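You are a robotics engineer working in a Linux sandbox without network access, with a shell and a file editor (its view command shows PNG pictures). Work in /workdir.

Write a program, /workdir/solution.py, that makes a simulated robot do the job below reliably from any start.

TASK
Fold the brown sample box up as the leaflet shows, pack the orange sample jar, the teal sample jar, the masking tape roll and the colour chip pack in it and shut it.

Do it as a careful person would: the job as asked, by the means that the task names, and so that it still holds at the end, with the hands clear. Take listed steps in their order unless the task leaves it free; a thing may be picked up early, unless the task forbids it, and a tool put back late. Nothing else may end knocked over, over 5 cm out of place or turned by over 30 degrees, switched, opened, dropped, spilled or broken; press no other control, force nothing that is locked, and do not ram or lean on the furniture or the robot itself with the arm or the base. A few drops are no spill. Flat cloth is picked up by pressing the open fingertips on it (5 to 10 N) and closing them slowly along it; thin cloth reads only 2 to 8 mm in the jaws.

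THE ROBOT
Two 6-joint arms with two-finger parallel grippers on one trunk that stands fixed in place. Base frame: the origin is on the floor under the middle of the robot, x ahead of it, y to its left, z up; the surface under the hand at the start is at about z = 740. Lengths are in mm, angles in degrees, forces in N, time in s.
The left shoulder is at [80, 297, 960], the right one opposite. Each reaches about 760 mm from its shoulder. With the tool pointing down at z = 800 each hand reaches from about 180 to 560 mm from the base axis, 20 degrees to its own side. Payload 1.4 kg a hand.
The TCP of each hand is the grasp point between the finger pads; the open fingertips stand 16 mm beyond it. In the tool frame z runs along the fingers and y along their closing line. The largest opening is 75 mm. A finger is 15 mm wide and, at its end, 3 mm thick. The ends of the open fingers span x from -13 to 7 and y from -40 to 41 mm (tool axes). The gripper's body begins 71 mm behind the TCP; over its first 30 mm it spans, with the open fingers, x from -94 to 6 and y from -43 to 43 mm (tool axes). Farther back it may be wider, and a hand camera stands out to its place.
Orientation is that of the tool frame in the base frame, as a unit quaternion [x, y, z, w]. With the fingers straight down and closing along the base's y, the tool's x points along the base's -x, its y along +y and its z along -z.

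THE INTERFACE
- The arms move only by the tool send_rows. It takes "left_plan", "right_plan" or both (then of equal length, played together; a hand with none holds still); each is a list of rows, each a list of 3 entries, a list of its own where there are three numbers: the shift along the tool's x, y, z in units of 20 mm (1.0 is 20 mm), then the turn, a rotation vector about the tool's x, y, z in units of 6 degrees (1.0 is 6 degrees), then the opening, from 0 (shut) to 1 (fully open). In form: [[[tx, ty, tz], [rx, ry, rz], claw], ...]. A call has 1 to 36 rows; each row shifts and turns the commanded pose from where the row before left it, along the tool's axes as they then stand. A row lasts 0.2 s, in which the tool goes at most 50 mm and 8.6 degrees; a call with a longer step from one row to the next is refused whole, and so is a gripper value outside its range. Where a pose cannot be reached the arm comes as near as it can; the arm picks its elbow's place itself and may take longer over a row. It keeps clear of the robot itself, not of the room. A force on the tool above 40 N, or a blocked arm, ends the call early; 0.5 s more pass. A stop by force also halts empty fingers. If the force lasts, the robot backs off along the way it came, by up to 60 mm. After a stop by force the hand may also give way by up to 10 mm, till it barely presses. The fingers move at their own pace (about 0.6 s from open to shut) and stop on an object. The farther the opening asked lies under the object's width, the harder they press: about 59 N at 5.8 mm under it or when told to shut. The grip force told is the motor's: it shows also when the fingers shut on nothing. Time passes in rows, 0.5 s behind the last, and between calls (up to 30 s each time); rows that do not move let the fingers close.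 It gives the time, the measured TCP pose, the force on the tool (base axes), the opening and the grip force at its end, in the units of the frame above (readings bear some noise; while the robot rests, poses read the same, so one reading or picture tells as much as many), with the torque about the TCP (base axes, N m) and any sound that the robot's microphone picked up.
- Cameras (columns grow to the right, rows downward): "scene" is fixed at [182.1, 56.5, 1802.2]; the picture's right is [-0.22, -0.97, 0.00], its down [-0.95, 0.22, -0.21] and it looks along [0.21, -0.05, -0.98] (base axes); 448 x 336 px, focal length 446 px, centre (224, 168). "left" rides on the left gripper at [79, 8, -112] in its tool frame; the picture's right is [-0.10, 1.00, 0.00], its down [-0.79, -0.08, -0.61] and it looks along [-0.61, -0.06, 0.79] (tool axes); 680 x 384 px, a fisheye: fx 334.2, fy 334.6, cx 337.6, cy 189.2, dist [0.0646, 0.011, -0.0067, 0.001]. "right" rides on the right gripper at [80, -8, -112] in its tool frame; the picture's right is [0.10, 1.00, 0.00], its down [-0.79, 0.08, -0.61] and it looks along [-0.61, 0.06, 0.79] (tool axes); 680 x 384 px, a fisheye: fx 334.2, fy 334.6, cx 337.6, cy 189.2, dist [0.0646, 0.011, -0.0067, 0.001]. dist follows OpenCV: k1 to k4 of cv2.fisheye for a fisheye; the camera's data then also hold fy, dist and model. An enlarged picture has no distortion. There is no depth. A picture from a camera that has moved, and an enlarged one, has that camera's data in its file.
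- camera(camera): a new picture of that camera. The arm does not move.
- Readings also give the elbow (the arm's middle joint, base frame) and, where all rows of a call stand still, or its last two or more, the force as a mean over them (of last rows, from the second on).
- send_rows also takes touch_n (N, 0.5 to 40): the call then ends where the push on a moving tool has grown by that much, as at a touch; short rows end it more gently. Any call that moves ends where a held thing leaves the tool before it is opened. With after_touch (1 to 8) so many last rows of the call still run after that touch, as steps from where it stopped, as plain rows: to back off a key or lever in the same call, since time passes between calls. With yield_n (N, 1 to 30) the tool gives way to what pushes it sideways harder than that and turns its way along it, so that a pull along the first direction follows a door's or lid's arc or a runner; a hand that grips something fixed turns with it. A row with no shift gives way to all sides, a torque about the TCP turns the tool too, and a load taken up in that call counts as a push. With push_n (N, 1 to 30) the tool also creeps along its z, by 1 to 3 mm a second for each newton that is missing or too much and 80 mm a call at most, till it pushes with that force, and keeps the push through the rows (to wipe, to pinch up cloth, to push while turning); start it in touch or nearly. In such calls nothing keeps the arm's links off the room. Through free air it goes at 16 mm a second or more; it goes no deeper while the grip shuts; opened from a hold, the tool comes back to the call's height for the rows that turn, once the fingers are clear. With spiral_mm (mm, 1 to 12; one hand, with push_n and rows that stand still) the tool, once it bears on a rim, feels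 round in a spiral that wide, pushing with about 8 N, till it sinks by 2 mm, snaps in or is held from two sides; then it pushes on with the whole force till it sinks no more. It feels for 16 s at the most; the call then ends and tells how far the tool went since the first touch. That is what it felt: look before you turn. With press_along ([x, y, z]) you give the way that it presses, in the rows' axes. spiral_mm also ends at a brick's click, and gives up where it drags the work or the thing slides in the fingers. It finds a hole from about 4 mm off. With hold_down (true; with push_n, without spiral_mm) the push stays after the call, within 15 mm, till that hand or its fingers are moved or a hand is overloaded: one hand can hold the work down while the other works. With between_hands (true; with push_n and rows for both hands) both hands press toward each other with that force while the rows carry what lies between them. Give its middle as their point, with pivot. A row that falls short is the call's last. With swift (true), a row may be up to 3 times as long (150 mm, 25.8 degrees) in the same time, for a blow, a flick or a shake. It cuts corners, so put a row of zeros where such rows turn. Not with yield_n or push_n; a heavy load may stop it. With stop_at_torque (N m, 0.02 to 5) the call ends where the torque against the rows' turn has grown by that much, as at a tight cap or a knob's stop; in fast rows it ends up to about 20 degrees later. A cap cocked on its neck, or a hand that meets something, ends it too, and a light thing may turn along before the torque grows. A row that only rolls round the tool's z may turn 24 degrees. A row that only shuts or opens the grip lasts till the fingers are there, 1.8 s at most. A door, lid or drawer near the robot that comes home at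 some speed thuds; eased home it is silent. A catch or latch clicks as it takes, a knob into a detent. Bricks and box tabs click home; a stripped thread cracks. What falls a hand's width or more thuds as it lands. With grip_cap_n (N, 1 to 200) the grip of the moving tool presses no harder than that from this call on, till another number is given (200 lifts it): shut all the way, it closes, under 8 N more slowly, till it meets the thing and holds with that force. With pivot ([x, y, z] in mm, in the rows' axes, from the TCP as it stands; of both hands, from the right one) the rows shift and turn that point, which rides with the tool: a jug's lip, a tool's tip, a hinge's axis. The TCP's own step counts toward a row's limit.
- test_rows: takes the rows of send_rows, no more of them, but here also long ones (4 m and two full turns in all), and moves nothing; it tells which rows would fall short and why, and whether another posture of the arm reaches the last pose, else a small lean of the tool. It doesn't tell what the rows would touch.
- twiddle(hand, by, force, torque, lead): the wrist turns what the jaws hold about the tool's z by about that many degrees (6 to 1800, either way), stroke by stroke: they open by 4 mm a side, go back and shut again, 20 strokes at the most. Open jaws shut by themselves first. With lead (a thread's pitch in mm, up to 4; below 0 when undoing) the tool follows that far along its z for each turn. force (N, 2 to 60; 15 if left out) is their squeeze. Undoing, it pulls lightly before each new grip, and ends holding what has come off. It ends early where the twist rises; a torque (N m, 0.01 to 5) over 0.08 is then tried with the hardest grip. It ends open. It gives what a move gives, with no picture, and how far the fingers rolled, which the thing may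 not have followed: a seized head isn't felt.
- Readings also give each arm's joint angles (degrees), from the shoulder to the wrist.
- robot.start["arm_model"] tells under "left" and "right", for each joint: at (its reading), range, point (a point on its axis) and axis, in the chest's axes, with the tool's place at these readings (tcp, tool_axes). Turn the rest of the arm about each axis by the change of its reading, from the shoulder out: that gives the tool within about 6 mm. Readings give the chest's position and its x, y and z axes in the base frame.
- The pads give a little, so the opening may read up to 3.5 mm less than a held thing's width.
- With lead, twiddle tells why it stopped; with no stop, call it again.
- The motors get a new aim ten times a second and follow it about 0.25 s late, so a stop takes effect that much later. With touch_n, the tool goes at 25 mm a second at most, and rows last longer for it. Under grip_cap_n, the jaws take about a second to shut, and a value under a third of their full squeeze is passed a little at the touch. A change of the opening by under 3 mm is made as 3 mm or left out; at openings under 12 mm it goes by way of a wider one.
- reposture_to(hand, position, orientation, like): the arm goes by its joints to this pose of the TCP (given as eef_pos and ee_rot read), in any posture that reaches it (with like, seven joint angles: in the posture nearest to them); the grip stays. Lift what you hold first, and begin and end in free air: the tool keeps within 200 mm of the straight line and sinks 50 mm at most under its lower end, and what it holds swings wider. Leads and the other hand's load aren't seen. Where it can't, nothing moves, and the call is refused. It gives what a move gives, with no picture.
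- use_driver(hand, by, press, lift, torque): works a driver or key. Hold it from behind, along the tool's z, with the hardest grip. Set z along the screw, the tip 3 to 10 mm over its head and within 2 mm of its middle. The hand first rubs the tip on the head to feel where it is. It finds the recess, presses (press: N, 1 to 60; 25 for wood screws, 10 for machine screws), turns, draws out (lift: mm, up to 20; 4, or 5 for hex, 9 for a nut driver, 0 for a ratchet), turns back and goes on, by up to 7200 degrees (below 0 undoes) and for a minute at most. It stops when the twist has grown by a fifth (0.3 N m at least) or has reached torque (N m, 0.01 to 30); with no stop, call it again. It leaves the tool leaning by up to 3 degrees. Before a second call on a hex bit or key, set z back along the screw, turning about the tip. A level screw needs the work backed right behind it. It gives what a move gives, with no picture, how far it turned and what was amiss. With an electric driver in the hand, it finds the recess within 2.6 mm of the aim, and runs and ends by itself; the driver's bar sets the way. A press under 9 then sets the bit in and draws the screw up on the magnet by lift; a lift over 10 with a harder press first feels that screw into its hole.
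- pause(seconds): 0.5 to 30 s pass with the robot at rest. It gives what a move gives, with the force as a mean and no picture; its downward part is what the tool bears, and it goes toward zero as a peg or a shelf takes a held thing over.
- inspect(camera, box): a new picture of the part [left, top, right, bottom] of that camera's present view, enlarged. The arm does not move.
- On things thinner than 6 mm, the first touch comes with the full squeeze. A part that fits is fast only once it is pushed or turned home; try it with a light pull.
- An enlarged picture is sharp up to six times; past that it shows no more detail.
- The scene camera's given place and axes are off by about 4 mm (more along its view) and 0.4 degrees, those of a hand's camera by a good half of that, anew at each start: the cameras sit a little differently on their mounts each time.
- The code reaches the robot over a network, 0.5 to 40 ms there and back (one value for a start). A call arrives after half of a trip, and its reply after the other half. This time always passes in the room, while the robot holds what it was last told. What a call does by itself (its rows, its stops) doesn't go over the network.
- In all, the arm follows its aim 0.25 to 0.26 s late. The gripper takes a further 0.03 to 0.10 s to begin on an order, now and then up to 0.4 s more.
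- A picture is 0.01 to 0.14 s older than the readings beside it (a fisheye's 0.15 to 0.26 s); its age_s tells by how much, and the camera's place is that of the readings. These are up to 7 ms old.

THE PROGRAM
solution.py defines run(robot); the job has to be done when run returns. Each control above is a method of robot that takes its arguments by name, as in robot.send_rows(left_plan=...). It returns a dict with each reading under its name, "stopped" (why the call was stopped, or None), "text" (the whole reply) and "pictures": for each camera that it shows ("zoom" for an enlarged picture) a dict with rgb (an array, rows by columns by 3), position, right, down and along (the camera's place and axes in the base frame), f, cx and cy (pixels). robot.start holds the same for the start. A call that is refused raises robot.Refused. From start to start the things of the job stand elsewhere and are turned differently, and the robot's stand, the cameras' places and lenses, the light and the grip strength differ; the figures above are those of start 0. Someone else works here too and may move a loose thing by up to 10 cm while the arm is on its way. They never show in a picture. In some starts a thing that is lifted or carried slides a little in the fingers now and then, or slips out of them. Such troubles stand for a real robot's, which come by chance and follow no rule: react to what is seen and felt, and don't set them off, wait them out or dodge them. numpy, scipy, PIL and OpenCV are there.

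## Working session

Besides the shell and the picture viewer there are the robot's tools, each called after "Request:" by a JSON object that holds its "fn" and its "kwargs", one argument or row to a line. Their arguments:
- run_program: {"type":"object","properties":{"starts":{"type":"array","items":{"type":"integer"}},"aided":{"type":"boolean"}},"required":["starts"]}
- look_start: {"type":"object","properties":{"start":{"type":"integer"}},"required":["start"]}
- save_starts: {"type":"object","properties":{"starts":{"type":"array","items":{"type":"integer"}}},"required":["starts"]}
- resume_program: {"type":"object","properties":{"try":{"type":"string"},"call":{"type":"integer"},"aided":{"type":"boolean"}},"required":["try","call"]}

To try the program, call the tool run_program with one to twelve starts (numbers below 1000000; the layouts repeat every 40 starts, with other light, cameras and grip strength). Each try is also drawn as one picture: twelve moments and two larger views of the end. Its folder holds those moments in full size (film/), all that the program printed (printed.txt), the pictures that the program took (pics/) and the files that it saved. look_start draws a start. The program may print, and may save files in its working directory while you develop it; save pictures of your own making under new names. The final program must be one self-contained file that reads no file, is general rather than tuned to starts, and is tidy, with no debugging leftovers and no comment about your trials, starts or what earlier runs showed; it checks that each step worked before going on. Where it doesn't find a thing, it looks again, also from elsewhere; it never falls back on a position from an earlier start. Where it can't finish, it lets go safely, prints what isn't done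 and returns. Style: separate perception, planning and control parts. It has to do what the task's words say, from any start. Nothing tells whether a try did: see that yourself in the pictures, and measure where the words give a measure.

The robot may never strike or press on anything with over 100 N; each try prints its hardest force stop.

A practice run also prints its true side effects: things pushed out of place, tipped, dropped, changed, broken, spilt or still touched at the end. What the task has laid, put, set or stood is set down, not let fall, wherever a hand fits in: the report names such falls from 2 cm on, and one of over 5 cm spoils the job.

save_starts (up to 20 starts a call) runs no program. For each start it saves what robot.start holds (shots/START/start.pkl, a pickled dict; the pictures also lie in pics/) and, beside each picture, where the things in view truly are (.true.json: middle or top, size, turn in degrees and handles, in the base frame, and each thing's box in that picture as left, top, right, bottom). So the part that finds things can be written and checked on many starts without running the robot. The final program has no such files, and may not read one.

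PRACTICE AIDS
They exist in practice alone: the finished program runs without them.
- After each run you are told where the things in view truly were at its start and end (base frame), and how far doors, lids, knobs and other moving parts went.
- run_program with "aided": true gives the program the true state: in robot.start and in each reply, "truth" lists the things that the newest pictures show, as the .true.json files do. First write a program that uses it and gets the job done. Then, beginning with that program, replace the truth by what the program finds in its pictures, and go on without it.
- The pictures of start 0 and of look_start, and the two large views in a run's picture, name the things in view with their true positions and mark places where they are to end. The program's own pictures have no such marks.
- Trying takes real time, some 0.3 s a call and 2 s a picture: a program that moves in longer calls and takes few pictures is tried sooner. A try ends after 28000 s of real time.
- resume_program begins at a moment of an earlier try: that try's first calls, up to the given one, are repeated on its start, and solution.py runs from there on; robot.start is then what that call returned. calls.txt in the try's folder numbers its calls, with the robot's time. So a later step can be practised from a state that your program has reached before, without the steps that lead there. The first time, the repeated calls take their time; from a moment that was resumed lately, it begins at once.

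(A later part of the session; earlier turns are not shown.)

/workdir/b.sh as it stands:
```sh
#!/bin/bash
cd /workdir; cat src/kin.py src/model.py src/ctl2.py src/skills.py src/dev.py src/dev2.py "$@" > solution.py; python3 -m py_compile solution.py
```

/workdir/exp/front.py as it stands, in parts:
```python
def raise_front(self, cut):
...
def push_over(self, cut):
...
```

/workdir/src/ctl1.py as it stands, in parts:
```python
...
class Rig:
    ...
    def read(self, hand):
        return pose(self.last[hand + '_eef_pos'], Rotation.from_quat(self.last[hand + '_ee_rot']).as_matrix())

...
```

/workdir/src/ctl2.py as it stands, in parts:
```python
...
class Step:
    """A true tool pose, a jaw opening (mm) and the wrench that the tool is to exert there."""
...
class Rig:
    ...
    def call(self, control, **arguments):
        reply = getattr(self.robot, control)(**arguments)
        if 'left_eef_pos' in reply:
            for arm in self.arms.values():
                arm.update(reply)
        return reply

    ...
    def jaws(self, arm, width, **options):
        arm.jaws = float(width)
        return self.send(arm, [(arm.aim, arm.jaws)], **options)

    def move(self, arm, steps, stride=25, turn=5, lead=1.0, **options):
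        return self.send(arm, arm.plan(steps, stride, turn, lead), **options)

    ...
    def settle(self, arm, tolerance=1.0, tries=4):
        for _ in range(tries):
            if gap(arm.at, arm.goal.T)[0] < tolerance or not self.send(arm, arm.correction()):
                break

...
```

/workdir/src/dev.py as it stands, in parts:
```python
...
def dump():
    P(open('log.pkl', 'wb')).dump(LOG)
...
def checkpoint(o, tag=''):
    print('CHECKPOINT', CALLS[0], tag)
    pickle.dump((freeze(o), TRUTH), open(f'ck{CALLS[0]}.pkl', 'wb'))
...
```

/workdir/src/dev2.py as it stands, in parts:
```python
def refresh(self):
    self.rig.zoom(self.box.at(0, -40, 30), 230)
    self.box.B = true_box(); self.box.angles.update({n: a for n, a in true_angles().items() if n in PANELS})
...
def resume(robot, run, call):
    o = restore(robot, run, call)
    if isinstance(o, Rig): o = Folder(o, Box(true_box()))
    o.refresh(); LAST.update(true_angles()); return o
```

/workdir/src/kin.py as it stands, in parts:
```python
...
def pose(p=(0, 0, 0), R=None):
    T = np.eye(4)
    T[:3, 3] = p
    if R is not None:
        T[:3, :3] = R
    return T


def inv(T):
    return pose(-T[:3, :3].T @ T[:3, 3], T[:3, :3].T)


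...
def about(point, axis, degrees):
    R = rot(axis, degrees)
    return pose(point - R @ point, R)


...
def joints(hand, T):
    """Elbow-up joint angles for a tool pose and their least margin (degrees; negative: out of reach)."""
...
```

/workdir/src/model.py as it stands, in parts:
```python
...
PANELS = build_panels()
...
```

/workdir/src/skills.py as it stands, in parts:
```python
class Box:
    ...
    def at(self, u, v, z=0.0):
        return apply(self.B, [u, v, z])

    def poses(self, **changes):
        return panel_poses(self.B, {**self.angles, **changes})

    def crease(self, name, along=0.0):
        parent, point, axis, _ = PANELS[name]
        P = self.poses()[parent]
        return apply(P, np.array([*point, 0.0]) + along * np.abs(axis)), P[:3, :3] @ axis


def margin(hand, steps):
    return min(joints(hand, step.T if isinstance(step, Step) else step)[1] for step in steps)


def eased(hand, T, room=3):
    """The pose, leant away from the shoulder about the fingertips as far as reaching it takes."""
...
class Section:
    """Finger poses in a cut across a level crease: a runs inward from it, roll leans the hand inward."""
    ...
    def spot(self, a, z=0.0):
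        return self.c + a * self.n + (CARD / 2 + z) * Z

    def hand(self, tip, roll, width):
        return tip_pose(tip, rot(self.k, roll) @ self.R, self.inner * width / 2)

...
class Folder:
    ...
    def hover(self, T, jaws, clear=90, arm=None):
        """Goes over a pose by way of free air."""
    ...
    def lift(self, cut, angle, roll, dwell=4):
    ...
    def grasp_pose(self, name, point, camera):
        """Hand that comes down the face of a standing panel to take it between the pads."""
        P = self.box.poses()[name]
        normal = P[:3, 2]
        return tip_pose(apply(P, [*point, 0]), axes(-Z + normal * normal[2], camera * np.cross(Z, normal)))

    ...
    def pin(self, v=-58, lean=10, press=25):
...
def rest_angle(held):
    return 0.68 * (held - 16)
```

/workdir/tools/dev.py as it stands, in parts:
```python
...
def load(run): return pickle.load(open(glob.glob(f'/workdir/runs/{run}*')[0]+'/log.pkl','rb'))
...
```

Request:
{"fn": "resume_program", "kwargs": {
  "try": "042_start17",
  "call": 299,
  "aided": true
}}

```text
start 17: the program ran to its end; ended at 714 s after 98 calls; force stops 0; side effects: duster was pushed out of place; picture: runs/043_start17/film.png
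truly, at the start (base frame, mm): brown sample box middle [404.0, -114.0, 741.0], turned -171.0 degrees; orange sample jar middle [305.0, 228.0, 759.0], turned -87.0 degrees; brown sample box inside top [404.0, -115.0, 743.0], turned -171.0 degrees; teal sample jar middle [309.0, 152.0, 759.0], turned -87.0 degrees; masking tape roll middle [395.0, 231.0, 753.0], turned -177.0 degrees; colour chip pack middle [399.0, 155.0, 753.0], turned -87.0 degrees; brown sample box right front ear middle [270.0, -21.0, 741.0], turned to -0.0 degrees (shut 90.0, open 0.0); picking tray middle [355.0, 193.0, 747.0], turned -87.0 degrees; brown sample box right side middle [287.0, -132.0, 741.0], turned to -0.0 degrees (shut 90.0, open 0.0); brown sample box front wall middle [386.0, -2.0, 741.0], turned to -0.0 degrees (shut 90.0, open 0.0); brown sample box wall top middle [382.0, 28.0, 741.0], turned to 0.0 degrees (shut 90.0, open 0.0); brown sample box inner wall middle [377.0, 57.0, 741.0], turned to 0.0 degrees (shut 90.0, open 0.0); folded teal t-shirt middle [364.0, 478.0, 792.0], turned -90.0 degrees; brown sample box right back ear middle [305.0, -243.0, 741.0], turned to 0.0 degrees (shut 90.0, open 0.0); folded teal t-shirt middle [377.0, 477.0, 771.0], turned -89.0 degrees; folded teal t-shirt middle [368.0, 480.0, 750.0], turned -91.0 degrees
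truly, at the end (base frame, mm): brown sample box middle [486.0, -206.0, 742.0], turned -107.0 degrees; orange sample jar middle [305.0, 228.0, 759.0], turned -87.0 degrees; brown sample box inside top [488.0, -206.0, 743.0], turned -107.0 degrees; teal sample jar middle [309.0, 152.0, 759.0], turned -87.0 degrees; masking tape roll middle [395.0, 231.0, 753.0], turned -177.0 degrees; colour chip pack middle [399.0, 155.0, 753.0], turned -87.0 degrees; brown sample box right back ear middle [563.0, -334.0, 768.0], turned to -12.2 degrees (shut 90.0, open 0.0); brown sample box right side middle [458.0, -294.0, 768.0], turned to 87.0 degrees (shut 90.0, open 0.0); brown sample box back wall middle [594.0, -240.0, 742.0], turned to -0.3 degrees (shut 90.0, open 0.0); brown sample box right lid wing middle [668.0, -376.0, 742.0], turned to 0.4 degrees (shut 90.0, open 0.0); picking tray middle [355.0, 193.0, 747.0], turned -87.0 degrees; brown sample box lid middle [697.0, -272.0, 741.0], turned to 0.2 degrees (shut 90.0, open 0.0); brown sample box right front ear middle [386.0, -241.0, 770.0], turned to 85.7 degrees (shut 90.0, open 0.0); brown sample box left back ear middle [622.0, -138.0, 769.0], turned to -30.0 degrees (shut 90.0, open 0.0); brown sample box left side middle [514.0, -119.0, 768.0], turned to 91.8 degrees (shut 90.0, open 0.0); brown sample box lid flap middle [796.0, -303.0, 742.0], turned to 0.4 degrees (shut 90.0, open 0.0)
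truly, parts that move: brown sample box right front ear turns from 90 (shut) to 0 (open) degrees: -0 at the start, -28.9 to 144.6 on the way, 85.7 at the end; brown sample box right side turns from 90 (shut) to 0 (open) degrees: -0 at the start, -0 to 148.5 on the way, 87 at the end; brown sample box front wall turns from 90 (shut) to 0 (open) degrees: -0 at the start, -0.2 to 0.9 on the way, 0.2 at the end; brown sample box wall top turns from 90 (shut) to 0 (open) degrees: 0 at the start, -0.3 to 3.3 on the way, 1.3 at the end; brown sample box inner wall turns from 90 (shut) to 0 (open) degrees: 0 at the start, 0 to 42.1 on the way, 19.5 at the end; brown sample box right back ear turns from 90 (shut) to 0 (open) degrees: 0 at the start, -29.3 to 0.6 on the way, -12.2 at the end; brown sample box left side turns from 90 (shut) to 0 (open) degrees: 81.4 at the start, 81.2 to 159 on the way, 91.8 at the end; brown sample box left back ear turns from 90 (shut) to 0 (open) degrees: -1.1 at the start, -72.2 to -1.1 on the way, -30 at the end
317 free a 4.2 z 52.1 roll 1.1 w 74.9 g 0 F [-4. -5.  2.] {'inner': 19.5} [353.0, -168.0, 742.0] 0.0  
330 turned off [-1.4  0.2 -1.4] rot [0.4 0.1 0.7] w 1.9 g 57 F [2. 1. 1.] {'near front ear': 143.9, 'back': -0.6} [350.0, -172.0, 742.0] -1.0  
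335 free off [5.6 5.1 2.3] rot [ 1.1 -0.9  0. ] w 36.1 g 0 F [ 1. -1. -2.] {'near': 87.0, 'near front ear': 86.1} [353.0, -174.0, 742.0] -2.0  
348 turned off [2.  5.4 1.8] rot [ 1.8 -0.9 -1.5] w 1.9 g 57 F [2. 3. 4.] {'back': -2.1, 'top': 1.5, 'far back ear': -38.4, 'far front ear': 25.9} [424.0, -209.0, 745.0] 37.0 1 
353 free off [2.6 1.2 0.3] rot [ 0.6 -0.6 -0.2] w 36.1 g 0 F [ 1. -0. -1.] {'back': -0.1, 'front': 0.9, 'far': 93.3, 'far front ear': 4.5} [397.0, -207.0, 742.0] 26.0  
367 turned off [-5.6  2.1 -0.5] rot [ 0.5  1.4 -0.2] w 2.3 g 57 F [-0. -0.  6.] {'back': -1.3, 'far': 91.9, 'far back ear': -27.0, 'far front ear': 98.6} [489.0, -202.0, 743.0] 73.0 1 
372 free off [0.4 3.3 0.3] rot [ 0.8 -0.4  0.1] w 36.1 g 0 F [ 1.  1. -1.] {'back': -0.4, 'far back ear': -31.5, 'far front ear': 46.4} [485.0, -205.0, 742.0] 71.0  
386 turned off [-2.2 -0.2 -0.4] rot [-0.1  0.1 -0.6] w 2.3 g 57 F [1. 1. 4.] {'far back ear': -30.0, 'far front ear': 143.3} [488.0, -206.0, 741.0] 73.0  
391 free off [1.1 2.2 2. ] rot [ 0.2 -0.1  0. ] w 36.1 g 0 F [ 3.  0. -0.] {'far front ear': 86.0} [486.0, -206.0, 742.0] 73.0  
the right arm cannot reach [ 570. -338.  790.] [-7. 80. 14. 82. 87. 22.]
```

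```bash
cd /workdir
cat > exp/turn.py <<'EOF'

def bend(self, name, target, depth=30, moment=450):
    rig, arm, box = self.rig, self.arm, self.box
    su = np.sign(PANELS[name][1][0]); start = box.angles[name]
    c, k = box.crease(name, 0)
    turned = lambda T, angle: about(c, k, angle - start) @ T
    T = max((self.grasp_pose(name, (su * (145 - depth), 0), camera) for camera in (1, -1)), key=lambda T: margin(arm.name, [T, turned(T, target)]))
    self.hover(T @ pose([0, 0, -45]), 36)
    rig.move(arm, [T]); rig.settle(arm); rig.jaws(arm, 0)
    rig.move(arm, [Step(turned(T, a), 0, -5 * Z, c, k * moment * min(1, (a - start) / 50)) for a in np.linspace(start, target, 8)[1:]])
    self.note('over')
    rig.call('pause', seconds=10)
    self.note('held')
    rest = rest_angle(target)
    rig.move(arm, [Step(turned(T, a), 0, -2 * Z, c) for a in np.linspace(target, rest, 6)[1:]])
    rig.jaws(arm, 36)
    rig.move(arm, [eased(arm.name, turned(T, rest) @ pose([0, 0, -45]))])
    self.note('free')

def turn_ear(self, name, target=146, press=7, moment=90):
    rig, arm, box = self.rig, self.arm, self.box
    side = PANELS[name][0]
    su, sv = np.sign(np.mean(PANELS[name][3], 0))
    start, leaning = box.angles[name], min(box.angles[side], 85)
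    carried = lambda T, angle: box.poses(**{name: angle, side: leaning})[name] @ inv(box.poses()[name]) @ T
    c, k = box.crease(name, 0)
    options = []
    for camera in (1, -1):
        T = self.grasp_pose(name, (su * 124, sv * 120), camera)
        if T[:3, 0] @ (T[:3, 3] - c) > 0:
            T = self.grasp_pose(name, (su * 124, sv * 130), camera)
        angles = np.linspace(start, target, 15)
        fine = np.cumprod([joints(arm.name, carried(T, a))[1] > 3 for a in angles])
        options.append((fine.sum(), angles[fine.sum() - 1], T))
    _, target, T = max(options, key=lambda option: option[0])
    self.hover(T @ pose([0, 0, -40]), 36)
    rig.move(arm, [T])
    rig.settle(arm)
    rig.jaws(arm, 0)
    middle = box.at(su * 85, sv * 30)
    rig.move(arm, [Step(carried(T, a), 0, -press * Z, middle, k * moment * (a > start)) for a in np.linspace(start, target, 18)], turn=8)
    self.note('turned')
    rig.call('pause', seconds=10)
    rest = rest_angle(target)
    rig.move(arm, [Step(carried(T, a), 0, -press * Z * (a > rest + 5), middle) for a in np.linspace(target, rest, 6)[1:]], turn=8)
    rig.jaws(arm, 36)
    rig.move(arm, [eased(arm.name, carried(T, rest) @ pose([0, 0, -45]))])
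    self.note('free')
EOF
cat > exp/e32.py <<'EOF'
def run(robot):
    f = resume(robot,'042',276); box=f.box
    try:
        bend(f,'far',150); f.refresh(); checkpoint(f)
        note=Folder.note; Folder.note=lambda s,t,*a,**k: note(s,t,*a,**k) if t in('free',) else None
        f.lift(Section(box,'inner',51.8,-15,-1),0,42); f.refresh()
        for n in ('near front ear','far front ear','near back ear','far back ear'):
            for _ in range(3):
                if box.angles[n]<72:
                    turn_ear(f,n,146); f.refresh()
                    assert abs(box.B[1,0])<0.3
        Folder.note=note
        checkpoint(f)
        f.pin(); f.refresh(); checkpoint(f)
        raise_front(f, Section(box,'front',53,0,-1,10)); f.refresh(); checkpoint(f)
    except Failure as e: print(e)
    finally: dump()
EOF
./b.sh exp/front.py exp/turn.py exp/e32.py
```

```text
(no output)
```

Request:
{"fn": "resume_program", "kwargs": {
  "try": "042_start17",
  "call": 276,
  "aided": true
}}

```text
start 17: the program ran to its end; ended at 817 s after 183 calls; force stops 0; side effects: sample box is still touched; picture: runs/044_start17/film.png
truly, at the start (base frame, mm): brown sample box middle [404.0, -114.0, 741.0], turned -171.0 degrees; orange sample jar middle [305.0, 228.0, 759.0], turned -87.0 degrees; brown sample box inside top [404.0, -115.0, 743.0], turned -171.0 degrees; teal sample jar middle [309.0, 152.0, 759.0], turned -87.0 degrees; masking tape roll middle [395.0, 231.0, 753.0], turned -177.0 degrees; colour chip pack middle [399.0, 155.0, 753.0], turned -87.0 degrees; brown sample box right front ear middle [270.0, -21.0, 741.0], turned to -0.0 degrees (shut 90.0, open 0.0); picking tray middle [355.0, 193.0, 747.0], turned -87.0 degrees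; brown sample box right side middle [287.0, -132.0, 741.0], turned to -0.0 degrees (shut 90.0, open 0.0); brown sample box front wall middle [386.0, -2.0, 741.0], turned to -0.0 degrees (shut 90.0, open 0.0); brown sample box wall top middle [382.0, 28.0, 741.0], turned to 0.0 degrees (shut 90.0, open 0.0); brown sample box inner wall middle [377.0, 57.0, 741.0], turned to 0.0 degrees (shut 90.0, open 0.0); folded teal t-shirt middle [364.0, 478.0, 792.0], turned -90.0 degrees; brown sample box right back ear middle [305.0, -243.0, 741.0], turned to 0.0 degrees (shut 90.0, open 0.0); folded teal t-shirt middle [377.0, 477.0, 771.0], turned -89.0 degrees; folded teal t-shirt middle [368.0, 480.0, 750.0], turned -91.0 degrees
truly, at the end (base frame, mm): brown sample box middle [392.0, -173.0, 741.0], turned 175.0 degrees; orange sample jar middle [305.0, 228.0, 759.0], turned -87.0 degrees; brown sample box inside top [392.0, -175.0, 743.0], turned 175.0 degrees; teal sample jar middle [309.0, 152.0, 759.0], turned -87.0 degrees; masking tape roll middle [395.0, 231.0, 753.0], turned -177.0 degrees; colour chip pack middle [399.0, 155.0, 753.0], turned -87.0 degrees; brown sample box right back ear middle [320.0, -252.0, 771.0], turned to 87.4 degrees (shut 90.0, open 0.0); brown sample box back wall middle [383.0, -286.0, 741.0], turned to 0.0 degrees (shut 90.0, open 0.0); brown sample box inner wall middle [402.0, -41.0, 812.0], turned to 21.0 degrees (shut 90.0, open 0.0); brown sample box right side middle [298.0, -166.0, 768.0], turned to 84.1 degrees (shut 90.0, open 0.0); brown sample box left back ear middle [450.0, -263.0, 770.0], turned to 87.1 degrees (shut 90.0, open 0.0); brown sample box wall top middle [402.0, -51.0, 785.0], turned to 1.4 degrees (shut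 90.0, open 0.0); brown sample box left side middle [485.0, -181.0, 768.0], turned to 85.1 degrees (shut 90.0, open 0.0); brown sample box front wall middle [400.0, -70.0, 762.0], turned to 50.0 degrees (shut 90.0, open 0.0); brown sample box right front ear middle [334.0, -82.0, 771.0], turned to 84.5 degrees (shut 90.0, open 0.0); brown sample box left front ear middle [463.0, -94.0, 770.0], turned to 86.7 degrees (shut 90.0, open 0.0)
truly, parts that move: brown sample box right front ear turns from 90 (shut) to 0 (open) degrees: -0 at the start, -28.9 to 142.2 on the way, 84.5 at the end; brown sample box right side turns from 90 (shut) to 0 (open) degrees: -0 at the start, -0 to 148.5 on the way, 84.1 at the end; brown sample box front wall turns from 90 (shut) to 0 (open) degrees: -0 at the start, -0.3 to 89.1 on the way, 50 at the end; brown sample box wall top turns from 90 (shut) to 0 (open) degrees: 0 at the start, -0.2 to 7.2 on the way, 1.4 at the end; brown sample box inner wall turns from 90 (shut) to 0 (open) degrees: 0 at the start, 0 to 41.5 on the way, 21 at the end; brown sample box right back ear turns from 90 (shut) to 0 (open) degrees: 0 at the start, -29.3 to 147 on the way, 87.4 at the end; brown sample box left side turns from 90 (shut) to 0 (open) degrees: 81.4 at the start, 80.8 to 149.2 on the way, 85.1 at the end; brown sample box left back ear turns from 90 (shut) to 0 (open) degrees: -1.1 at the start, -32.9 to 146.3 on the way, 87.1 at the end
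  3.9] rot [ 1.  -0.8  0.5] w 36.1 g 0 F [ 0. -1. -1.] {'far': 89.0, 'far back ear': -15.9, 'far front ear': -15.6} [350.0, -160.0, 742.0] -1.0  
CHECKPOINT 299 
316 free a 4.5 z 52.4 roll 1.2 w 74.9 g 0 F [-4. -4.  0.] {'inner': 19.3} [351.0, -164.0, 742.0] -1.0  
334 free off [3.2 3.8 3.7] rot [ 1.3 -0.8  0.4] w 36.1 g 0 F [ 0. -0. -1.] {'near': 83.7, 'near front ear': 82.9, 'front': 0.4} [348.0, -175.0, 742.0] -7.0  
354 free off [-0.9  2.3 -2.9] rot [ 0.8 -0.1 -0.1] w 36.1 g 0 F [-0.  1. -2.] {'far': 84.4, 'far front ear': 33.2} [347.0, -174.0, 742.0] -7.0  
369 free off [4.  1.9 2.7] rot [ 0.4 -1.1  0. ] w 36.1 g 0 F [ 1.  0. -1.] {'far': 83.5, 'far front ear': 86.8} [346.0, -176.0, 742.0] -7.0  
   !! 377 right hand out of reach, approached as far as the arm can: row 1 (row 1: the arm would meet the robot's body; short by 14.0 mm and 1.0 degrees)
   !! 379 right hand out of reach, approached as far as the arm can: row 1 (row 1: the arm would meet the robot's body; short by 18.0 mm and 2.0 degrees)
384 free off [-0.2  0.1 -1.6] rot [-0.2 -1.1 -0.2] w 36.1 g 0 F [-0. -1. -2.] {'near': 88.9, 'near back ear': -9.8} [390.0, -172.0, 742.0] -4.0  
402 free off [ 3.8  2.  -0.3] rot [-0.2 -1.5 -0.2] w 36.1 g 0 F [-1. -1. -2.] {'near': 85.2, 'near back ear': 87.6} [390.0, -173.0, 742.0] -5.0  
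422 free off [-1.2 -0.5 -4.2] rot [-0.7 -1.1  0.4] w 36.1 g 0 F [ 1.  1. -1.] {'far': 85.1, 'far back ear': 87.1} [392.0, -173.0, 742.0] -4.0  
CHECKPOINT 423 
435 pinned off [-7.3 -3.8 -3. ] rot [-1.2  0.9  0.2] w 0.0 g 43 F [ 0.  0. 21.] {} [392.0, -173.0, 741.0] -4.0  
CHECKPOINT 436 
447 behind a -89.5 z 35.4 roll -45.0 w 44.8 g 0 F [ 2. -1. -0.] {} [392.0, -173.0, 741.0] -5.0  
449 under a -65.4 z 35.1 roll -44.8 w 45.2 g 1 F [-3.  4.  4.] {'front': 1.5, 'top': 1.4, 'inner': 20.9} [392.0, -173.0, 741.0] -5.0  
451 raised a -42.8 z 80.2 roll -47.3 w 45.2 g 1 F [ 1.  2. -5.] {'front': 22.6, 'top': 6.0, 'inner': 27.8} [392.0, -173.0, 741.0] -5.0  
453 raised a -7.4 z 115.5 roll -48.1 w 45.2 g 1 F [ 1.  3. -4.] {'near front ear': 83.5, 'front': 52.5} [392.0, -173.0, 741.0] -5.0  
455 raised a 63.3 z 132.1 roll -48.1 w 44.8 g 0 F [-4.  5.  2.] {'near': 84.1, 'near front ear': 89.4, 'front': 88.5, 'top': 7.2, 'inner': 31.4, 'far front ear': 89.4} [392.0, -173.0, 741.0] -5.0  
458 free a -83.6 z 122.9 roll -44.7 w 44.8 g 0 F [ 4. -3. -1.] {'near front ear': 84.5, 'front': 50.0, 'top': 1.4, 'inner': 21.0, 'far front ear': 86.7} [392.0, -173.0, 741.0] -5.0  
CHECKPOINT 459
```

```bash
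cd /workdir
cat > exp/e33.py <<'EOF'
def run(robot):
    f = resume(robot,'044',459); box=f.box
    try:
        push_over(f, Section(box,'front',53,0,-1,25)); checkpoint(f)
    except Failure as e: print(e)
    finally: dump()
EOF
./b.sh exp/front.py exp/e33.py
```

```text
(no output)
```

Request:
{"fn": "resume_program", "kwargs": {
  "try": "044_start17",
  "call": 459,
  "aided": true
}}

```text
start 17: the program ran to its end; ended at 835 s after 26 calls; force stops 0; side effects: sample box is still touched; sample box front is still touched; sample box roll is still touched; sample box inner is still touched; picture: runs/045_start17/film.png
truly, at the start (base frame, mm): brown sample box middle [404.0, -114.0, 741.0], turned -171.0 degrees; orange sample jar middle [305.0, 228.0, 759.0], turned -87.0 degrees; brown sample box inside top [404.0, -115.0, 743.0], turned -171.0 degrees; teal sample jar middle [309.0, 152.0, 759.0], turned -87.0 degrees; masking tape roll middle [395.0, 231.0, 753.0], turned -177.0 degrees; colour chip pack middle [399.0, 155.0, 753.0], turned -87.0 degrees; brown sample box right front ear middle [270.0, -21.0, 741.0], turned to -0.0 degrees (shut 90.0, open 0.0); picking tray middle [355.0, 193.0, 747.0], turned -87.0 degrees; brown sample box right side middle [287.0, -132.0, 741.0], turned to -0.0 degrees (shut 90.0, open 0.0); brown sample box front wall middle [386.0, -2.0, 741.0], turned to -0.0 degrees (shut 90.0, open 0.0); brown sample box wall top middle [382.0, 28.0, 741.0], turned to 0.0 degrees (shut 90.0, open 0.0); brown sample box inner wall middle [377.0, 57.0, 741.0], turned to 0.0 degrees (shut 90.0, open 0.0); folded teal t-shirt middle [364.0, 478.0, 792.0], turned -90.0 degrees; brown sample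 box right back ear middle [305.0, -243.0, 741.0], turned to 0.0 degrees (shut 90.0, open 0.0); folded teal t-shirt middle [377.0, 477.0, 771.0], turned -89.0 degrees; folded teal t-shirt middle [368.0, 480.0, 750.0], turned -91.0 degrees
truly, at the end (base frame, mm): brown sample box middle [387.0, -164.0, 742.0], turned 172.0 degrees; orange sample jar middle [305.0, 228.0, 759.0], turned -87.0 degrees; brown sample box inside top [387.0, -166.0, 744.0], turned 172.0 degrees; teal sample jar middle [309.0, 152.0, 759.0], turned -87.0 degrees; masking tape roll middle [395.0, 231.0, 753.0], turned -177.0 degrees; colour chip pack middle [399.0, 155.0, 753.0], turned -87.0 degrees; brown sample box front wall middle [399.0, -78.0, 768.0], turned to 89.9 degrees (shut 90.0, open 0.0); brown sample box inner wall middle [397.0, -96.0, 782.0], turned to 133.4 degrees (shut 90.0, open 0.0); brown sample box wall top middle [399.0, -78.0, 798.0], turned to 4.9 degrees (shut 90.0, open 0.0); brown sample box right front ear middle [336.0, -72.0, 770.0], turned to 89.6 degrees (shut 90.0, open 0.0); brown sample box right back ear middle [313.0, -239.0, 771.0], turned to 87.3 degrees (shut 90.0, open 0.0); brown sample box back wall middle [372.0, -276.0, 742.0], turned to -0.7 degrees (shut 90.0, open 0.0); brown sample box left back ear middle [439.0, -256.0, 771.0], turned to 87.0 degrees (shut 90.0, open 0.0); brown sample box left front ear middle [462.0, -90.0, 770.0], turned to 89.6 degrees (shut 90.0, open 0.0); brown sample box right side middle [295.0, -151.0, 769.0], turned to 86.9 degrees (shut 90.0, open 0.0); brown sample box left side middle [480.0, -176.0, 769.0], turned to 86.9 degrees (shut 90.0, open 0.0)
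truly, parts that move: brown sample box right front ear turns from 90 (shut) to 0 (open) degrees: -0 at the start, -11.9 to 142.2 on the way, 89.6 at the end; brown sample box right side turns from 90 (shut) to 0 (open) degrees: -0 at the start, -0 to 90.6 on the way, 86.9 at the end; brown sample box front wall turns from 90 (shut) to 0 (open) degrees: -0 at the start, -0.3 to 91.4 on the way, 89.9 at the end; brown sample box wall top turns from 90 (shut) to 0 (open) degrees: 0 at the start, -0.2 to 25.1 on the way, 4.9 at the end; brown sample box inner wall turns from 90 (shut) to 0 (open) degrees: 0 at the start, 0 to 133.4 on the way, 133.4 at the end; brown sample box right back ear turns from 90 (shut) to 0 (open) degrees: 0 at the start, -12.2 to 147 on the way, 87.3 at the end; brown sample box back wall turns from 90 (shut) to 0 (open) degrees: -0 at the start, -1.1 to 0.4 on the way, -0.7 at the end; brown sample box left side turns from 90 (shut) to 0 (open) degrees: 81.2 at the start, 80.8 to 149.2 on the way, 86.9 at the end
464 behind a -74.9 z 69.7 roll -45.2 w 55.1 g 0 F [ 2. -1. -2.] {} [392.0, -173.0, 741.0] -5.0  
466 roll a 9.0 z 93.2 roll -48.9 w 55.1 g 0 F [-3.  5.  3.] {'near front ear': 88.8, 'front': 85.0, 'top': 3.1, 'inner': 23.5, 'far front ear': 88.9} [392.0, -173.0, 741.0] -5.0  
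468 roll a 32.8 z 82.1 roll -47.5 w 54.7 g 0 F [-2.  7.  3.] {'near front ear': 90.8, 'front': 90.5, 'top': 11.6, 'inner': 37.3, 'far front ear': 90.8} [392.0, -173.0, 741.0] -5.0  
470 roll a 44.4 z 60.6 roll -33.9 w 47.1 g 1 F [-2.  6.  7.] {'near front ear': 101.3, 'front': 91.4, 'top': 25.1, 'inner': 58.5, 'far front ear': 104.6} [392.0, -173.0, 741.0] -5.0  
   !! 471 stopped in row 5 (left hand): the held thing left the tool; the commanded pose is now the measured one
473 roll a 43.9 z 41.9 roll -16.3 w 41.0 g 0 F [-3.  6. 11.] {'near front ear': 98.4, 'top': 22.7, 'inner': 88.4, 'far front ear': 101.1} [392.0, -173.0, 741.0] -5.0  
475 roll a 37.5 z 4.1 roll -1.8 w 41.4 g 29 F [-2.  3.  3.] {'near': 85.5, 'near front ear': 89.3, 'back': -1.1, 'front': 88.5, 'top': 7.4, 'inner': 122.5, 'far': 85.9, 'far front ear': 89.4} [389.0, -169.0, 743.0] -6.0 1 
477 roll a 28.1 z -3.3 roll 2.0 w 36.9 g 12 F [-3.  4.  5.] {'near': 86.3, 'back': -0.1, 'front': 89.8, 'top': 9.3, 'inner': 128.7} [388.0, -166.0, 742.0] -8.0  
479 roll a 27.6 z -3.4 roll 1.6 w 36.1 g 52 F [ 0. -9.  9.] {'top': 6.0, 'inner': 132.2} [388.0, -166.0, 742.0] -8.0  
481 roll a 25.5 z -1.9 roll 0.7 w 35.7 g 51 F [  2. -10.   5.] {} [387.0, -164.0, 742.0] -8.0  
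483 squeezed a 25.5 z -1.7 roll 0.7 w 35.7 g 50 F [ 1. -9.  4.] {'top': 5.3} [387.0, -164.0, 742.0] -8.0  
CHECKPOINT 483 
485 opened a 25.5 z -1.7 roll 0.7 w 35.7 g 50 F [ 1. -9.  4.] {} [387.0, -164.0, 742.0] -8.0  
CHECKPOINT 485
```

```bash
cd /workdir && cat > exp/e34.py <<'EOF'
def push_over(self, cut):
    rig, arm = self.rig, self.rig.arms['left']
    def step(a, z, roll, width, inward=0, up=0):
        tip = cut.spot(a, z)
        return Step(cut.hand(tip, roll, width), width, inward * cut.n + up * Z, tip)
    rig.move(arm, [step(-85, 120, -45, 50), step(-72, 62, -45, 50)])
    rig.settle(arm, 1.5)
    for group in ([step(-45, 62, -45, 50, 1), step(-5, 70, -45, 50, 4), step(15, 72, -45, 50, 9, -4)], [step(26, 62, -32, 40, 8, -11)],
                  [step(28, 52, -12, 32, 4, -15)], [step(26, 42, -3, 28, 2, -15)], [step(25, 30, 0, 27, 0, -12)], [step(18, 22, 0, 20, 0, -8)],
                  [step(10, 20, 0, 12, 0, -6)]):
        rig.move(arm, group, stride=8, turn=4, grip_cap_n=200)
        self.note('roll', cut, arm=arm)
    rig.jaws(arm, 0)
    self.note('squeezed', cut, arm=arm)
    checkpoint(self)
    rig.move(arm, [step(10, 10, 0, 0, 0, -20)])
    self.note('pressed', cut, arm=arm)
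    rig.move(arm, [step(10, 20, 0, 0)])
    rig.jaws(arm, 25)
    self.note('opened', cut, arm=arm)

def run(robot):
    f = resume(robot,'044',459); box=f.box
    try:
        push_over(f, Section(box,'front',53,0,-1,25)); checkpoint(f)
    except Failure as e: print(e)
    finally: dump()
EOF
./b.sh exp/e34.py
```

```text
(no output)
```

Request:
{"fn": "resume_program", "kwargs": {
  "try": "044_start17",
  "call": 459,
  "aided": true
}}

```text
start 17: the program ran to its end; ended at 837 s after 27 calls; force stops 0; side effects: sample box is still touched; sample box front is still touched; sample box inner is still touched; picture: runs/046_start17/film.png
truly, at the start (base frame, mm): brown sample box middle [404.0, -114.0, 741.0], turned -171.0 degrees; orange sample jar middle [305.0, 228.0, 759.0], turned -87.0 degrees; brown sample box inside top [404.0, -115.0, 743.0], turned -171.0 degrees; teal sample jar middle [309.0, 152.0, 759.0], turned -87.0 degrees; masking tape roll middle [395.0, 231.0, 753.0], turned -177.0 degrees; colour chip pack middle [399.0, 155.0, 753.0], turned -87.0 degrees; brown sample box right front ear middle [270.0, -21.0, 741.0], turned to -0.0 degrees (shut 90.0, open 0.0); picking tray middle [355.0, 193.0, 747.0], turned -87.0 degrees; brown sample box right side middle [287.0, -132.0, 741.0], turned to -0.0 degrees (shut 90.0, open 0.0); brown sample box front wall middle [386.0, -2.0, 741.0], turned to -0.0 degrees (shut 90.0, open 0.0); brown sample box wall top middle [382.0, 28.0, 741.0], turned to 0.0 degrees (shut 90.0, open 0.0); brown sample box inner wall middle [377.0, 57.0, 741.0], turned to 0.0 degrees (shut 90.0, open 0.0); folded teal t-shirt middle [364.0, 478.0, 792.0], turned -90.0 degrees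; brown sample box right back ear middle [305.0, -243.0, 741.0], turned to 0.0 degrees (shut 90.0, open 0.0); folded teal t-shirt middle [377.0, 477.0, 771.0], turned -89.0 degrees; folded teal t-shirt middle [368.0, 480.0, 750.0], turned -91.0 degrees
truly, at the end (base frame, mm): brown sample box middle [393.0, -173.0, 742.0], turned 175.0 degrees; orange sample jar middle [305.0, 228.0, 759.0], turned -87.0 degrees; brown sample box inside top [392.0, -174.0, 743.0], turned 175.0 degrees; teal sample jar middle [309.0, 152.0, 759.0], turned -87.0 degrees; masking tape roll middle [395.0, 231.0, 753.0], turned -177.0 degrees; colour chip pack middle [399.0, 155.0, 753.0], turned -87.0 degrees; brown sample box inner wall middle [399.0, -101.0, 775.0], turned to 109.2 degrees (shut 90.0, open 0.0); brown sample box front wall middle [401.0, -86.0, 768.0], turned to 88.8 degrees (shut 90.0, open 0.0); brown sample box wall top middle [401.0, -88.0, 797.0], turned to 48.0 degrees (shut 90.0, open 0.0); brown sample box right back ear middle [322.0, -251.0, 769.0], turned to 87.4 degrees (shut 90.0, open 0.0); brown sample box right front ear middle [338.0, -84.0, 769.0], turned to 89.5 degrees (shut 90.0, open 0.0); brown sample box back wall middle [382.0, -285.0, 741.0], turned to 0.0 degrees (shut 90.0, open 0.0); brown sample box left back ear middle [447.0, -263.0, 769.0], turned to 87.0 degrees (shut 90.0, open 0.0); brown sample box right side middle [300.0, -164.0, 768.0], turned to 87.8 degrees (shut 90.0, open 0.0); brown sample box left side middle [485.0, -182.0, 768.0], turned to 87.8 degrees (shut 90.0, open 0.0); brown sample box lid middle [371.0, -393.0, 741.0], turned to -0.0 degrees (shut 90.0, open 0.0)
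truly, parts that move: brown sample box right front ear turns from 90 (shut) to 0 (open) degrees: -0 at the start, -0 to 99.4 on the way, 89.5 at the end; brown sample box right side turns from 90 (shut) to 0 (open) degrees: -0 at the start, -0 to 87.9 on the way, 87.8 at the end; brown sample box front wall turns from 90 (shut) to 0 (open) degrees: -0 at the start, -0 to 91.2 on the way, 88.8 at the end; brown sample box wall top turns from 90 (shut) to 0 (open) degrees: 0 at the start, 0 to 58.2 on the way, 48 at the end; brown sample box inner wall turns from 90 (shut) to 0 (open) degrees: 0 at the start, 0 to 122.1 on the way, 109.2 at the end; brown sample box right back ear turns from 90 (shut) to 0 (open) degrees: 0 at the start, 0 to 87.4 on the way, 87.4 at the end; brown sample box back wall turns from 90 (shut) to 0 (open) degrees: 0 at the start, 0 to 0.2 on the way, 0 at the end; brown sample box left back ear turns from 90 (shut) to 0 (open) degrees: 87.1 at the start, 87 to 87.1 on the way, 87 at the end
466 roll a 24.6 z 76.7 roll -47.3 w 49.8 g 0 F [-1.  8.  3.] {'near front ear': 91.7, 'front': 90.6, 'top': 10.9, 'inner': 35.1, 'far front ear': 92.1} [392.0, -173.0, 741.0] -5.0  
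468 roll a 36.8 z 55.6 roll -34.4 w 39.9 g 1 F [-0.  5.  5.] {'near front ear': 99.4, 'front': 91.2, 'top': 43.5, 'inner': 46.5, 'far front ear': 101.9} [392.0, -173.0, 741.0] -5.0  
470 roll a 36.4 z 36.9 roll -13.7 w 32.7 g 3 F [-1.  4. 11.] {'near': 84.6, 'near front ear': 93.5, 'top': 47.2, 'inner': 79.9, 'far front ear': 93.9} [392.0, -173.0, 741.0] -5.0  
472 roll a 30.4 z 24.7 roll -4.4 w 27.0 g 4 F [-2.  5. 12.] {'near': 85.4, 'near front ear': 92.1, 'top': 45.7, 'inner': 98.7, 'far front ear': 92.1} [392.0, -173.0, 741.0] -5.0  
474 roll a 27.5 z 18.9 roll -1.2 w 27.0 g 3 F [-3.  4. 10.] {'top': 47.1, 'inner': 103.6} [392.0, -173.0, 741.0] -5.0  
476 roll a 20.8 z 16.0 roll -0.3 w 20.9 g 6 F [ 0. -3. 10.] {'near front ear': 90.6, 'top': 50.4, 'inner': 110.1, 'far front ear': 90.6} [392.0, -173.0, 741.0] -5.0  
   !! 477 stopped in row 1 (left hand): the held thing left the tool; the commanded pose is now the measured one
479 roll a 11.1 z 11.6 roll -0.1 w 11.4 g 3 F [ 0. -3.  5.] {'near': 87.8, 'near front ear': 89.9, 'top': 56.1, 'inner': 120.3, 'far': 87.8, 'far front ear': 89.9} [392.0, -173.0, 741.0] -5.0  
481 squeezed a 8.6 z 10.7 roll -0.1 w 8.4 g 57 F [-1.  0.  3.] {'top': 57.3, 'inner': 122.0} [392.0, -173.0, 741.0] -5.0  
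CHECKPOINT 481 
483 pressed a 11.1 z 5.1 roll 0.7 w 8.4 g 57 F [-6.  7. 23.] {'top': 58.2, 'inner': 121.2} [392.0, -173.0, 741.0] -5.0  
486 opened a 24.1 z 16.8 roll 0.0 w 25.5 g 2 F [ 0. -1.  1.] {'front': 88.8, 'top': 48.0, 'inner': 109.2} [393.0, -173.0, 742.0] -5.0  
CHECKPOINT 486
```

```bash
cd /workdir
python3 - <<'EOF'
s=open('/workdir/exp/turn.py').read()
s=s.replace("min(box.angles[side], 85)","min(box.angles[side], 87)")
s=s.replace("carried = lambda T, angle: box.poses(**{name: angle, side: leaning})","carried = lambda T, angle, leaning=leaning: box.poses(**{name: angle, side: leaning})")
s=s.replace("""    rig.jaws(arm, 36)
    rig.move(arm, [eased(arm.name, carried(T, rest) @ pose([0, 0, -45]))])""","""    rig.move(arm, [Step(carried(T, rest, 95), 0, -5 * Z, dwell=2)])
    rig.jaws(arm, 36)
    rig.move(arm, [eased(arm.name, carried(T, rest, 92) @ pose([0, 0, -45]))])""")
open('/workdir/exp/turn.py','w').write(s)
EOF
cat > exp/e35.py <<'EOF'
def seat_side(self, name):
    rig, arm, box = self.rig, self.arm, self.box
    side = PANELS[name][0]
    su, sv = np.sign(np.mean(PANELS[name][3], 0))
    c, k = box.crease(name, 0)
    T = max((self.grasp_pose(name, (su * 124, sv * 128), camera) for camera in (1, -1)), key=lambda T: T[:3, 0] @ (c - T[:3, 3]) * -1 + 1000 * (joints('right', T)[1] > 5))
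    self.hover(T @ pose([0, 0, -40]), 36)
    rig.move(arm, [T]); rig.settle(arm); rig.jaws(arm, 0)
    U = box.poses(**{side: 95})[name] @ inv(box.poses()[name]) @ T
    rig.move(arm, [Step(U, 0, -5 * Z, dwell=2)])
    self.note('tilted')
    rig.jaws(arm, 36)
    rig.move(arm, [eased(arm.name, U @ pose([0, 0, -45]))])
    self.note('free')

def run(robot):
    f = resume(robot,'044',423); box=f.box
    try:
        for n in ('far back ear','near front ear'): seat_side(f,n); f.refresh()
        f.pin(); f.refresh(); checkpoint(f)
        note=Folder.note; Folder.note=lambda s,t,*a,**k: note(s,t,*a,**k) if t in('free',) else None
        raise_front(f, Section(box,'front',53,0,-1,10)); f.refresh(); checkpoint(f)
        Folder.note=note
        push_over(f, Section(box,'front',53,0,-1,25)); checkpoint(f)
    except Failure as e: print(e)
    finally: dump()

def push_over(self, cut):
    rig, arm = self.rig, self.rig.arms['left']
    def step(a, z, roll, width, inward=0, up=0):
        tip = cut.spot(a, z)
        return Step(cut.hand(tip, roll, width), width, inward * cut.n + up * Z, tip)
    rig.move(arm, [step(-85, 120, -45, 40), step(-70, 55, -45, 40)])
    rig.settle(arm, 1.5)
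    for group in ([step(-43, 55, -45, 40, 1), step(-8, 64, -45, 40, 4), step(4, 68, -45, 40, 9, -5)], [step(14, 64, -36, 34, 9, -12)],
                  [step(19, 56, -20, 27, 5, -18)], [step(24, 48, -8, 27, 2, -17)], [step(26, 40, -3, 27, 2, -15)], [step(25, 30, 0, 27, 0, -12)], [step(18, 22, 0, 20, 0, -8)],
                  [step(10, 20, 0, 12, 0, -6)]):
        rig.move(arm, group, stride=8, turn=4, grip_cap_n=200)
        self.note('roll', cut, arm=arm)
    checkpoint(self)
    rig.jaws(arm, 0)
    self.note('squeezed', cut, arm=arm)
    rig.jaws(arm, 25)
    self.note('opened', cut, arm=arm)
EOF
./b.sh exp/front.py exp/turn.py exp/e35.py
```

```text
(no output)
```

Request:
{"fn": "resume_program", "kwargs": {
  "try": "044_start17",
  "call": 423,
  "aided": true
}}

```text
start 17: the program ran to its end; ended at 867 s after 94 calls; force stops 0; side effects: sample box is still touched; picture: runs/047_start17/film.png
truly, at the start (base frame, mm): brown sample box middle [404.0, -114.0, 741.0], turned -171.0 degrees; orange sample jar middle [305.0, 228.0, 759.0], turned -87.0 degrees; brown sample box inside top [404.0, -115.0, 743.0], turned -171.0 degrees; teal sample jar middle [309.0, 152.0, 759.0], turned -87.0 degrees; masking tape roll middle [395.0, 231.0, 753.0], turned -177.0 degrees; colour chip pack middle [399.0, 155.0, 753.0], turned -87.0 degrees; brown sample box right front ear middle [270.0, -21.0, 741.0], turned to -0.0 degrees (shut 90.0, open 0.0); picking tray middle [355.0, 193.0, 747.0], turned -87.0 degrees; brown sample box right side middle [287.0, -132.0, 741.0], turned to -0.0 degrees (shut 90.0, open 0.0); brown sample box front wall middle [386.0, -2.0, 741.0], turned to -0.0 degrees (shut 90.0, open 0.0);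 brown sample box wall top middle [382.0, 28.0, 741.0], turned to 0.0 degrees (shut 90.0, open 0.0); brown sample box inner wall middle [377.0, 57.0, 741.0], turned to 0.0 degrees (shut 90.0, open 0.0); folded teal t-shirt middle [364.0, 478.0, 792.0], turned -90.0 degrees; brown sample box right back ear middle [305.0, -243.0, 741.0], turned to 0.0 degrees (shut 90.0, open 0.0); folded teal t-shirt middle [377.0, 477.0, 771.0], turned -89.0 degrees; folded teal t-shirt middle [368.0, 480.0, 750.0], turned -91.0 degrees
truly, at the end (base frame, mm): brown sample box middle [380.0, -176.0, 741.0], turned 173.0 degrees; orange sample jar middle [305.0, 228.0, 759.0], turned -87.0 degrees; brown sample box inside top [380.0, -178.0, 743.0], turned 173.0 degrees; teal sample jar middle [309.0, 152.0, 759.0], turned -87.0 degrees; masking tape roll middle [395.0, 231.0, 753.0], turned -177.0 degrees; colour chip pack middle [399.0, 155.0, 753.0], turned -87.0 degrees; brown sample box front wall middle [390.0, -90.0, 768.0], turned to 89.6 degrees (shut 90.0, open 0.0); brown sample box inner wall middle [389.0, -99.0, 771.0], turned to 105.7 degrees (shut 90.0, open 0.0); brown sample box right front ear middle [327.0, -86.0, 768.0], turned to 89.6 degrees (shut 90.0, open 0.0); brown sample box wall top middle [389.0, -93.0, 796.0], turned to 69.8 degrees (shut 90.0, open 0.0); brown sample box right back ear middle [308.0, -253.0, 768.0], turned to 87.0 degrees (shut 90.0, open 0.0); brown sample box back wall middle [367.0, -289.0, 741.0], turned to 0.0 degrees (shut 90.0, open 0.0); brown sample box left back ear middle [432.0, -268.0, 768.0], turned to 86.4 degrees (shut 90.0, open 0.0); brown sample box left front ear middle [451.0, -101.0, 768.0], turned to 89.6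 degrees (shut 90.0, open 0.0); brown sample box right side middle [289.0, -166.0, 768.0], turned to 89.7 degrees (shut 90.0, open 0.0); brown sample box left side middle [471.0, -187.0, 768.0], turned to 89.9 degrees (shut 90.0, open 0.0)
truly, parts that move: brown sample box right front ear turns from 90 (shut) to 0 (open) degrees: -0 at the start, -11.9 to 142.2 on the way, 89.6 at the end; brown sample box right side turns from 90 (shut) to 0 (open) degrees: -0 at the start, -0 to 91.9 on the way, 89.7 at the end; brown sample box front wall turns from 90 (shut) to 0 (open) degrees: -0 at the start, -0.3 to 90.7 on the way, 89.6 at the end; brown sample box wall top turns from 90 (shut) to 0 (open) degrees: 0 at the start, -0.2 to 97.6 on the way, 69.8 at the end; brown sample box inner wall turns from 90 (shut) to 0 (open) degrees: 0 at the start, 0 to 111 on the way, 105.7 at the end; brown sample box right back ear turns from 90 (shut) to 0 (open) degrees: 0 at the start, -12.2 to 147 on the way, 87 at the end; brown sample box back wall turns from 90 (shut) to 0 (open) degrees: -0 at the start, -0.3 to 0.4 on the way, 0 at the end; brown sample box left side turns from 90 (shut) to 0 (open) degrees: 81.2 at the start, 80.8 to 149.2 on the way, 89.9 at the end
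436 tilted off [-10.8  -1.    1.5] rot [-0.5  1.8 -0.1] w 2.3 g 56 F [ 5. -0.  7.] {'far': 92.0} [379.0, -173.0, 741.0] -5.0  
439 free off [ 1.4 -1.9  0.7] rot [-0.6 -0.9 -0.2] w 36.1 g 0 F [-0. -1. -1.] {'far': 89.6} [379.0, -173.0, 742.0] -5.0  
455 tilted off [-2.5 -0.9  1.8] rot [-1.1 -1.1  0.6] w 1.9 g 57 F [-6. -3.  7.] {'near': 91.9, 'front': 1.0} [379.0, -175.0, 743.0] -5.0 1 
458 free off [ 0.1  3.8 -3.5] rot [-0.1 -1.3  0.3] w 36.1 g 0 F [-0.  1. -2.] {'near': 89.2} [379.0, -175.0, 742.0] -5.0  
471 pinned off [-4.8 -4.4 -3. ] rot [-1.7  0.3  0.1] w 0.0 g 43 F [ 0.  1. 22.] {} [379.0, -175.0, 741.0] -5.0  
CHECKPOINT 472 
491 free a -85.2 z 123.2 roll -44.7 w 44.8 g 0 F [ 5. -3. -1.] {'near': 85.6, 'near front ear': 84.5, 'front': 48.5, 'top': 1.4, 'inner': 21.0, 'far': 88.5, 'far front ear': 89.3} [378.0, -175.0, 741.0] -5.0  
CHECKPOINT 492 
498 roll a 14.9 z 70.3 roll -47.6 w 39.9 g 0 F [-0.  7.  4.] {'near front ear': 90.4, 'front': 90.5, 'top': 8.6, 'inner': 30.5, 'far front ear': 90.1} [378.0, -175.0, 741.0] -5.0  
500 roll a 24.1 z 60.3 roll -38.4 w 33.8 g 1 F [-2.  7.  8.] {'near front ear': 93.2, 'top': 35.7, 'inner': 39.9, 'far front ear': 94.9} [378.0, -175.0, 741.0] -5.0  
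502 roll a 27.3 z 26.8 roll -21.4 w 27.4 g 2 F [0. 0. 7.] {'near': 90.2, 'near front ear': 91.0, 'front': 89.6, 'top': 97.5, 'inner': 48.8, 'far': 90.2, 'far front ear': 90.8} [378.0, -175.0, 741.0] -5.0  
504 roll a 26.0 z 4.8 roll -8.5 w 27.4 g 2 F [-2.  1.  4.] {'near front ear': 89.6, 'inner': 62.2, 'far front ear': 89.6} [378.0, -175.0, 741.0] -5.0  
506 roll a 28.3 z 0.5 roll -3.5 w 27.4 g 2 F [-2.  3.  4.] {} [378.0, -175.0, 741.0] -5.0  
508 roll a 26.9 z -1.1 roll -0.7 w 27.7 g 4 F [-4.  3.  5.] {} [378.0, -175.0, 741.0] -5.0  
   !! 509 stopped in row 2 (left hand): the held thing left the tool; the commanded pose is now the measured one
511 roll a 16.3 z -2.8 roll 0.3 w 20.1 g 0 F [ 1. -5.  8.] {'top': 71.7, 'inner': 101.6} [378.0, -175.0, 741.0] -5.0  
513 roll a 13.2 z -1.4 roll -0.2 w 13.3 g 10 F [ 1. -5.  4.] {'front': 90.2, 'top': 69.1, 'inner': 106.0} [379.0, -175.0, 741.0] -6.0  
CHECKPOINT 513 
515 squeezed a 9.6 z -1.3 roll 0.0 w 8.7 g 30 F [ 0. -3.  2.] {'inner': 111.0} [380.0, -176.0, 742.0] -7.0  
517 opened a 15.6 z -1.3 roll 0.5 w 24.7 g 0 F [ 1. -4.  3.] {'top': 69.8, 'inner': 105.7} [380.0, -176.0, 741.0] -7.0  
CHECKPOINT 517
```

```bash
cd /workdir && python3 - <<'EOF'
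import pickle
L=pickle.load(open('runs/047_start17/log.pkl','rb'))
for r in L:
    if r['control']=='send_rows' and r['n']>=509:
        print(r['n'],[k for k in r.keys() if not k.startswith(('left','right'))]); 
print([r for r in L if r['n']==514][0]['text'])
print([ (r['n'],l) for r in L for l in r['text'].split('\n') if 'sound' in l.lower() or 'click' in l.lower() or 'heard' in l.lower()])
EOF
ls runs/047_start17/pics | tail -3; ls runs/047_start17/film | tail -3; grep -n '!!' runs/047_start17/printed.txt
```

```text
509 ['stopped', 'text', 't', 'chest position', 'chest axes', 'stopped in row 2 (left hand)', 'truth', 'pictures', 'n', 'control', 'arms']
510 ['stopped', 'text', 't', 'chest position', 'chest axes', 'truth', 'pictures', 'n', 'control', 'arms']
512 ['stopped', 'text', 't', 'chest position', 'chest axes', 'truth', 'pictures', 'n', 'control', 'arms']
514 ['stopped', 'text', 't', 'chest position', 'chest axes', 'truth', 'pictures', 'n', 'control', 'arms']
516 ['stopped', 'text', 't', 'chest position', 'chest axes', 'truth', 'pictures', 'n', 'control', 'arms']
t: 866.2
left_eef_pos: [355.8, -106.6, 770.9]
left_ee_rot: [0.013, 0.979, -0.044, 0.197]
left_ft_force: [0.1, -2.9, 1.8]
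left_mean force: [0.42, -3.88, 2.78]
left_torque: [0.0, 0.18, 0.04]
left_width: 8.7
left_finger_force: 29.9
left_joint angles: [55.2, 51.9, 0.0, 78.1, 32.1, 105.3, 51.2]
left_elbow: [190.0, 113.0, 1123.1]
right_eef_pos: [348.8, -235.2, 759.2]
right_ee_rot: [0.049, 0.995, 0.087, -0.001]
right_ft_force: [0.0, -0.1, 0.4]
right_mean force: [0.09, -0.09, 0.89]
right_torque: [0.01, 0.05, 0.0]
right_width: 0.0
right_finger_force: 43.8
right_joint angles: [5.4, 32.4, 0.0, 119.0, 27.3, 80.1, 11.1]
right_elbow: [221.0, -284.9, 1183.0]
left joints allow a turn about the tool's z of: [170.0, -60.0]
chest position: [0.0, 0.2, 959.9]
chest axes: [[1.0, 0.0, 0.0], [0.0, 1.0, 0.0], [0.0, 0.0, 1.0]]
[]
573_zoom.png
575_zoom.json
575_zoom.png
09_789s.png
10_831s.png
11_867s.png
15:   !! 509 stopped in row 2 (left hand): the held thing left the tool; the commanded pose is now the measured one
```

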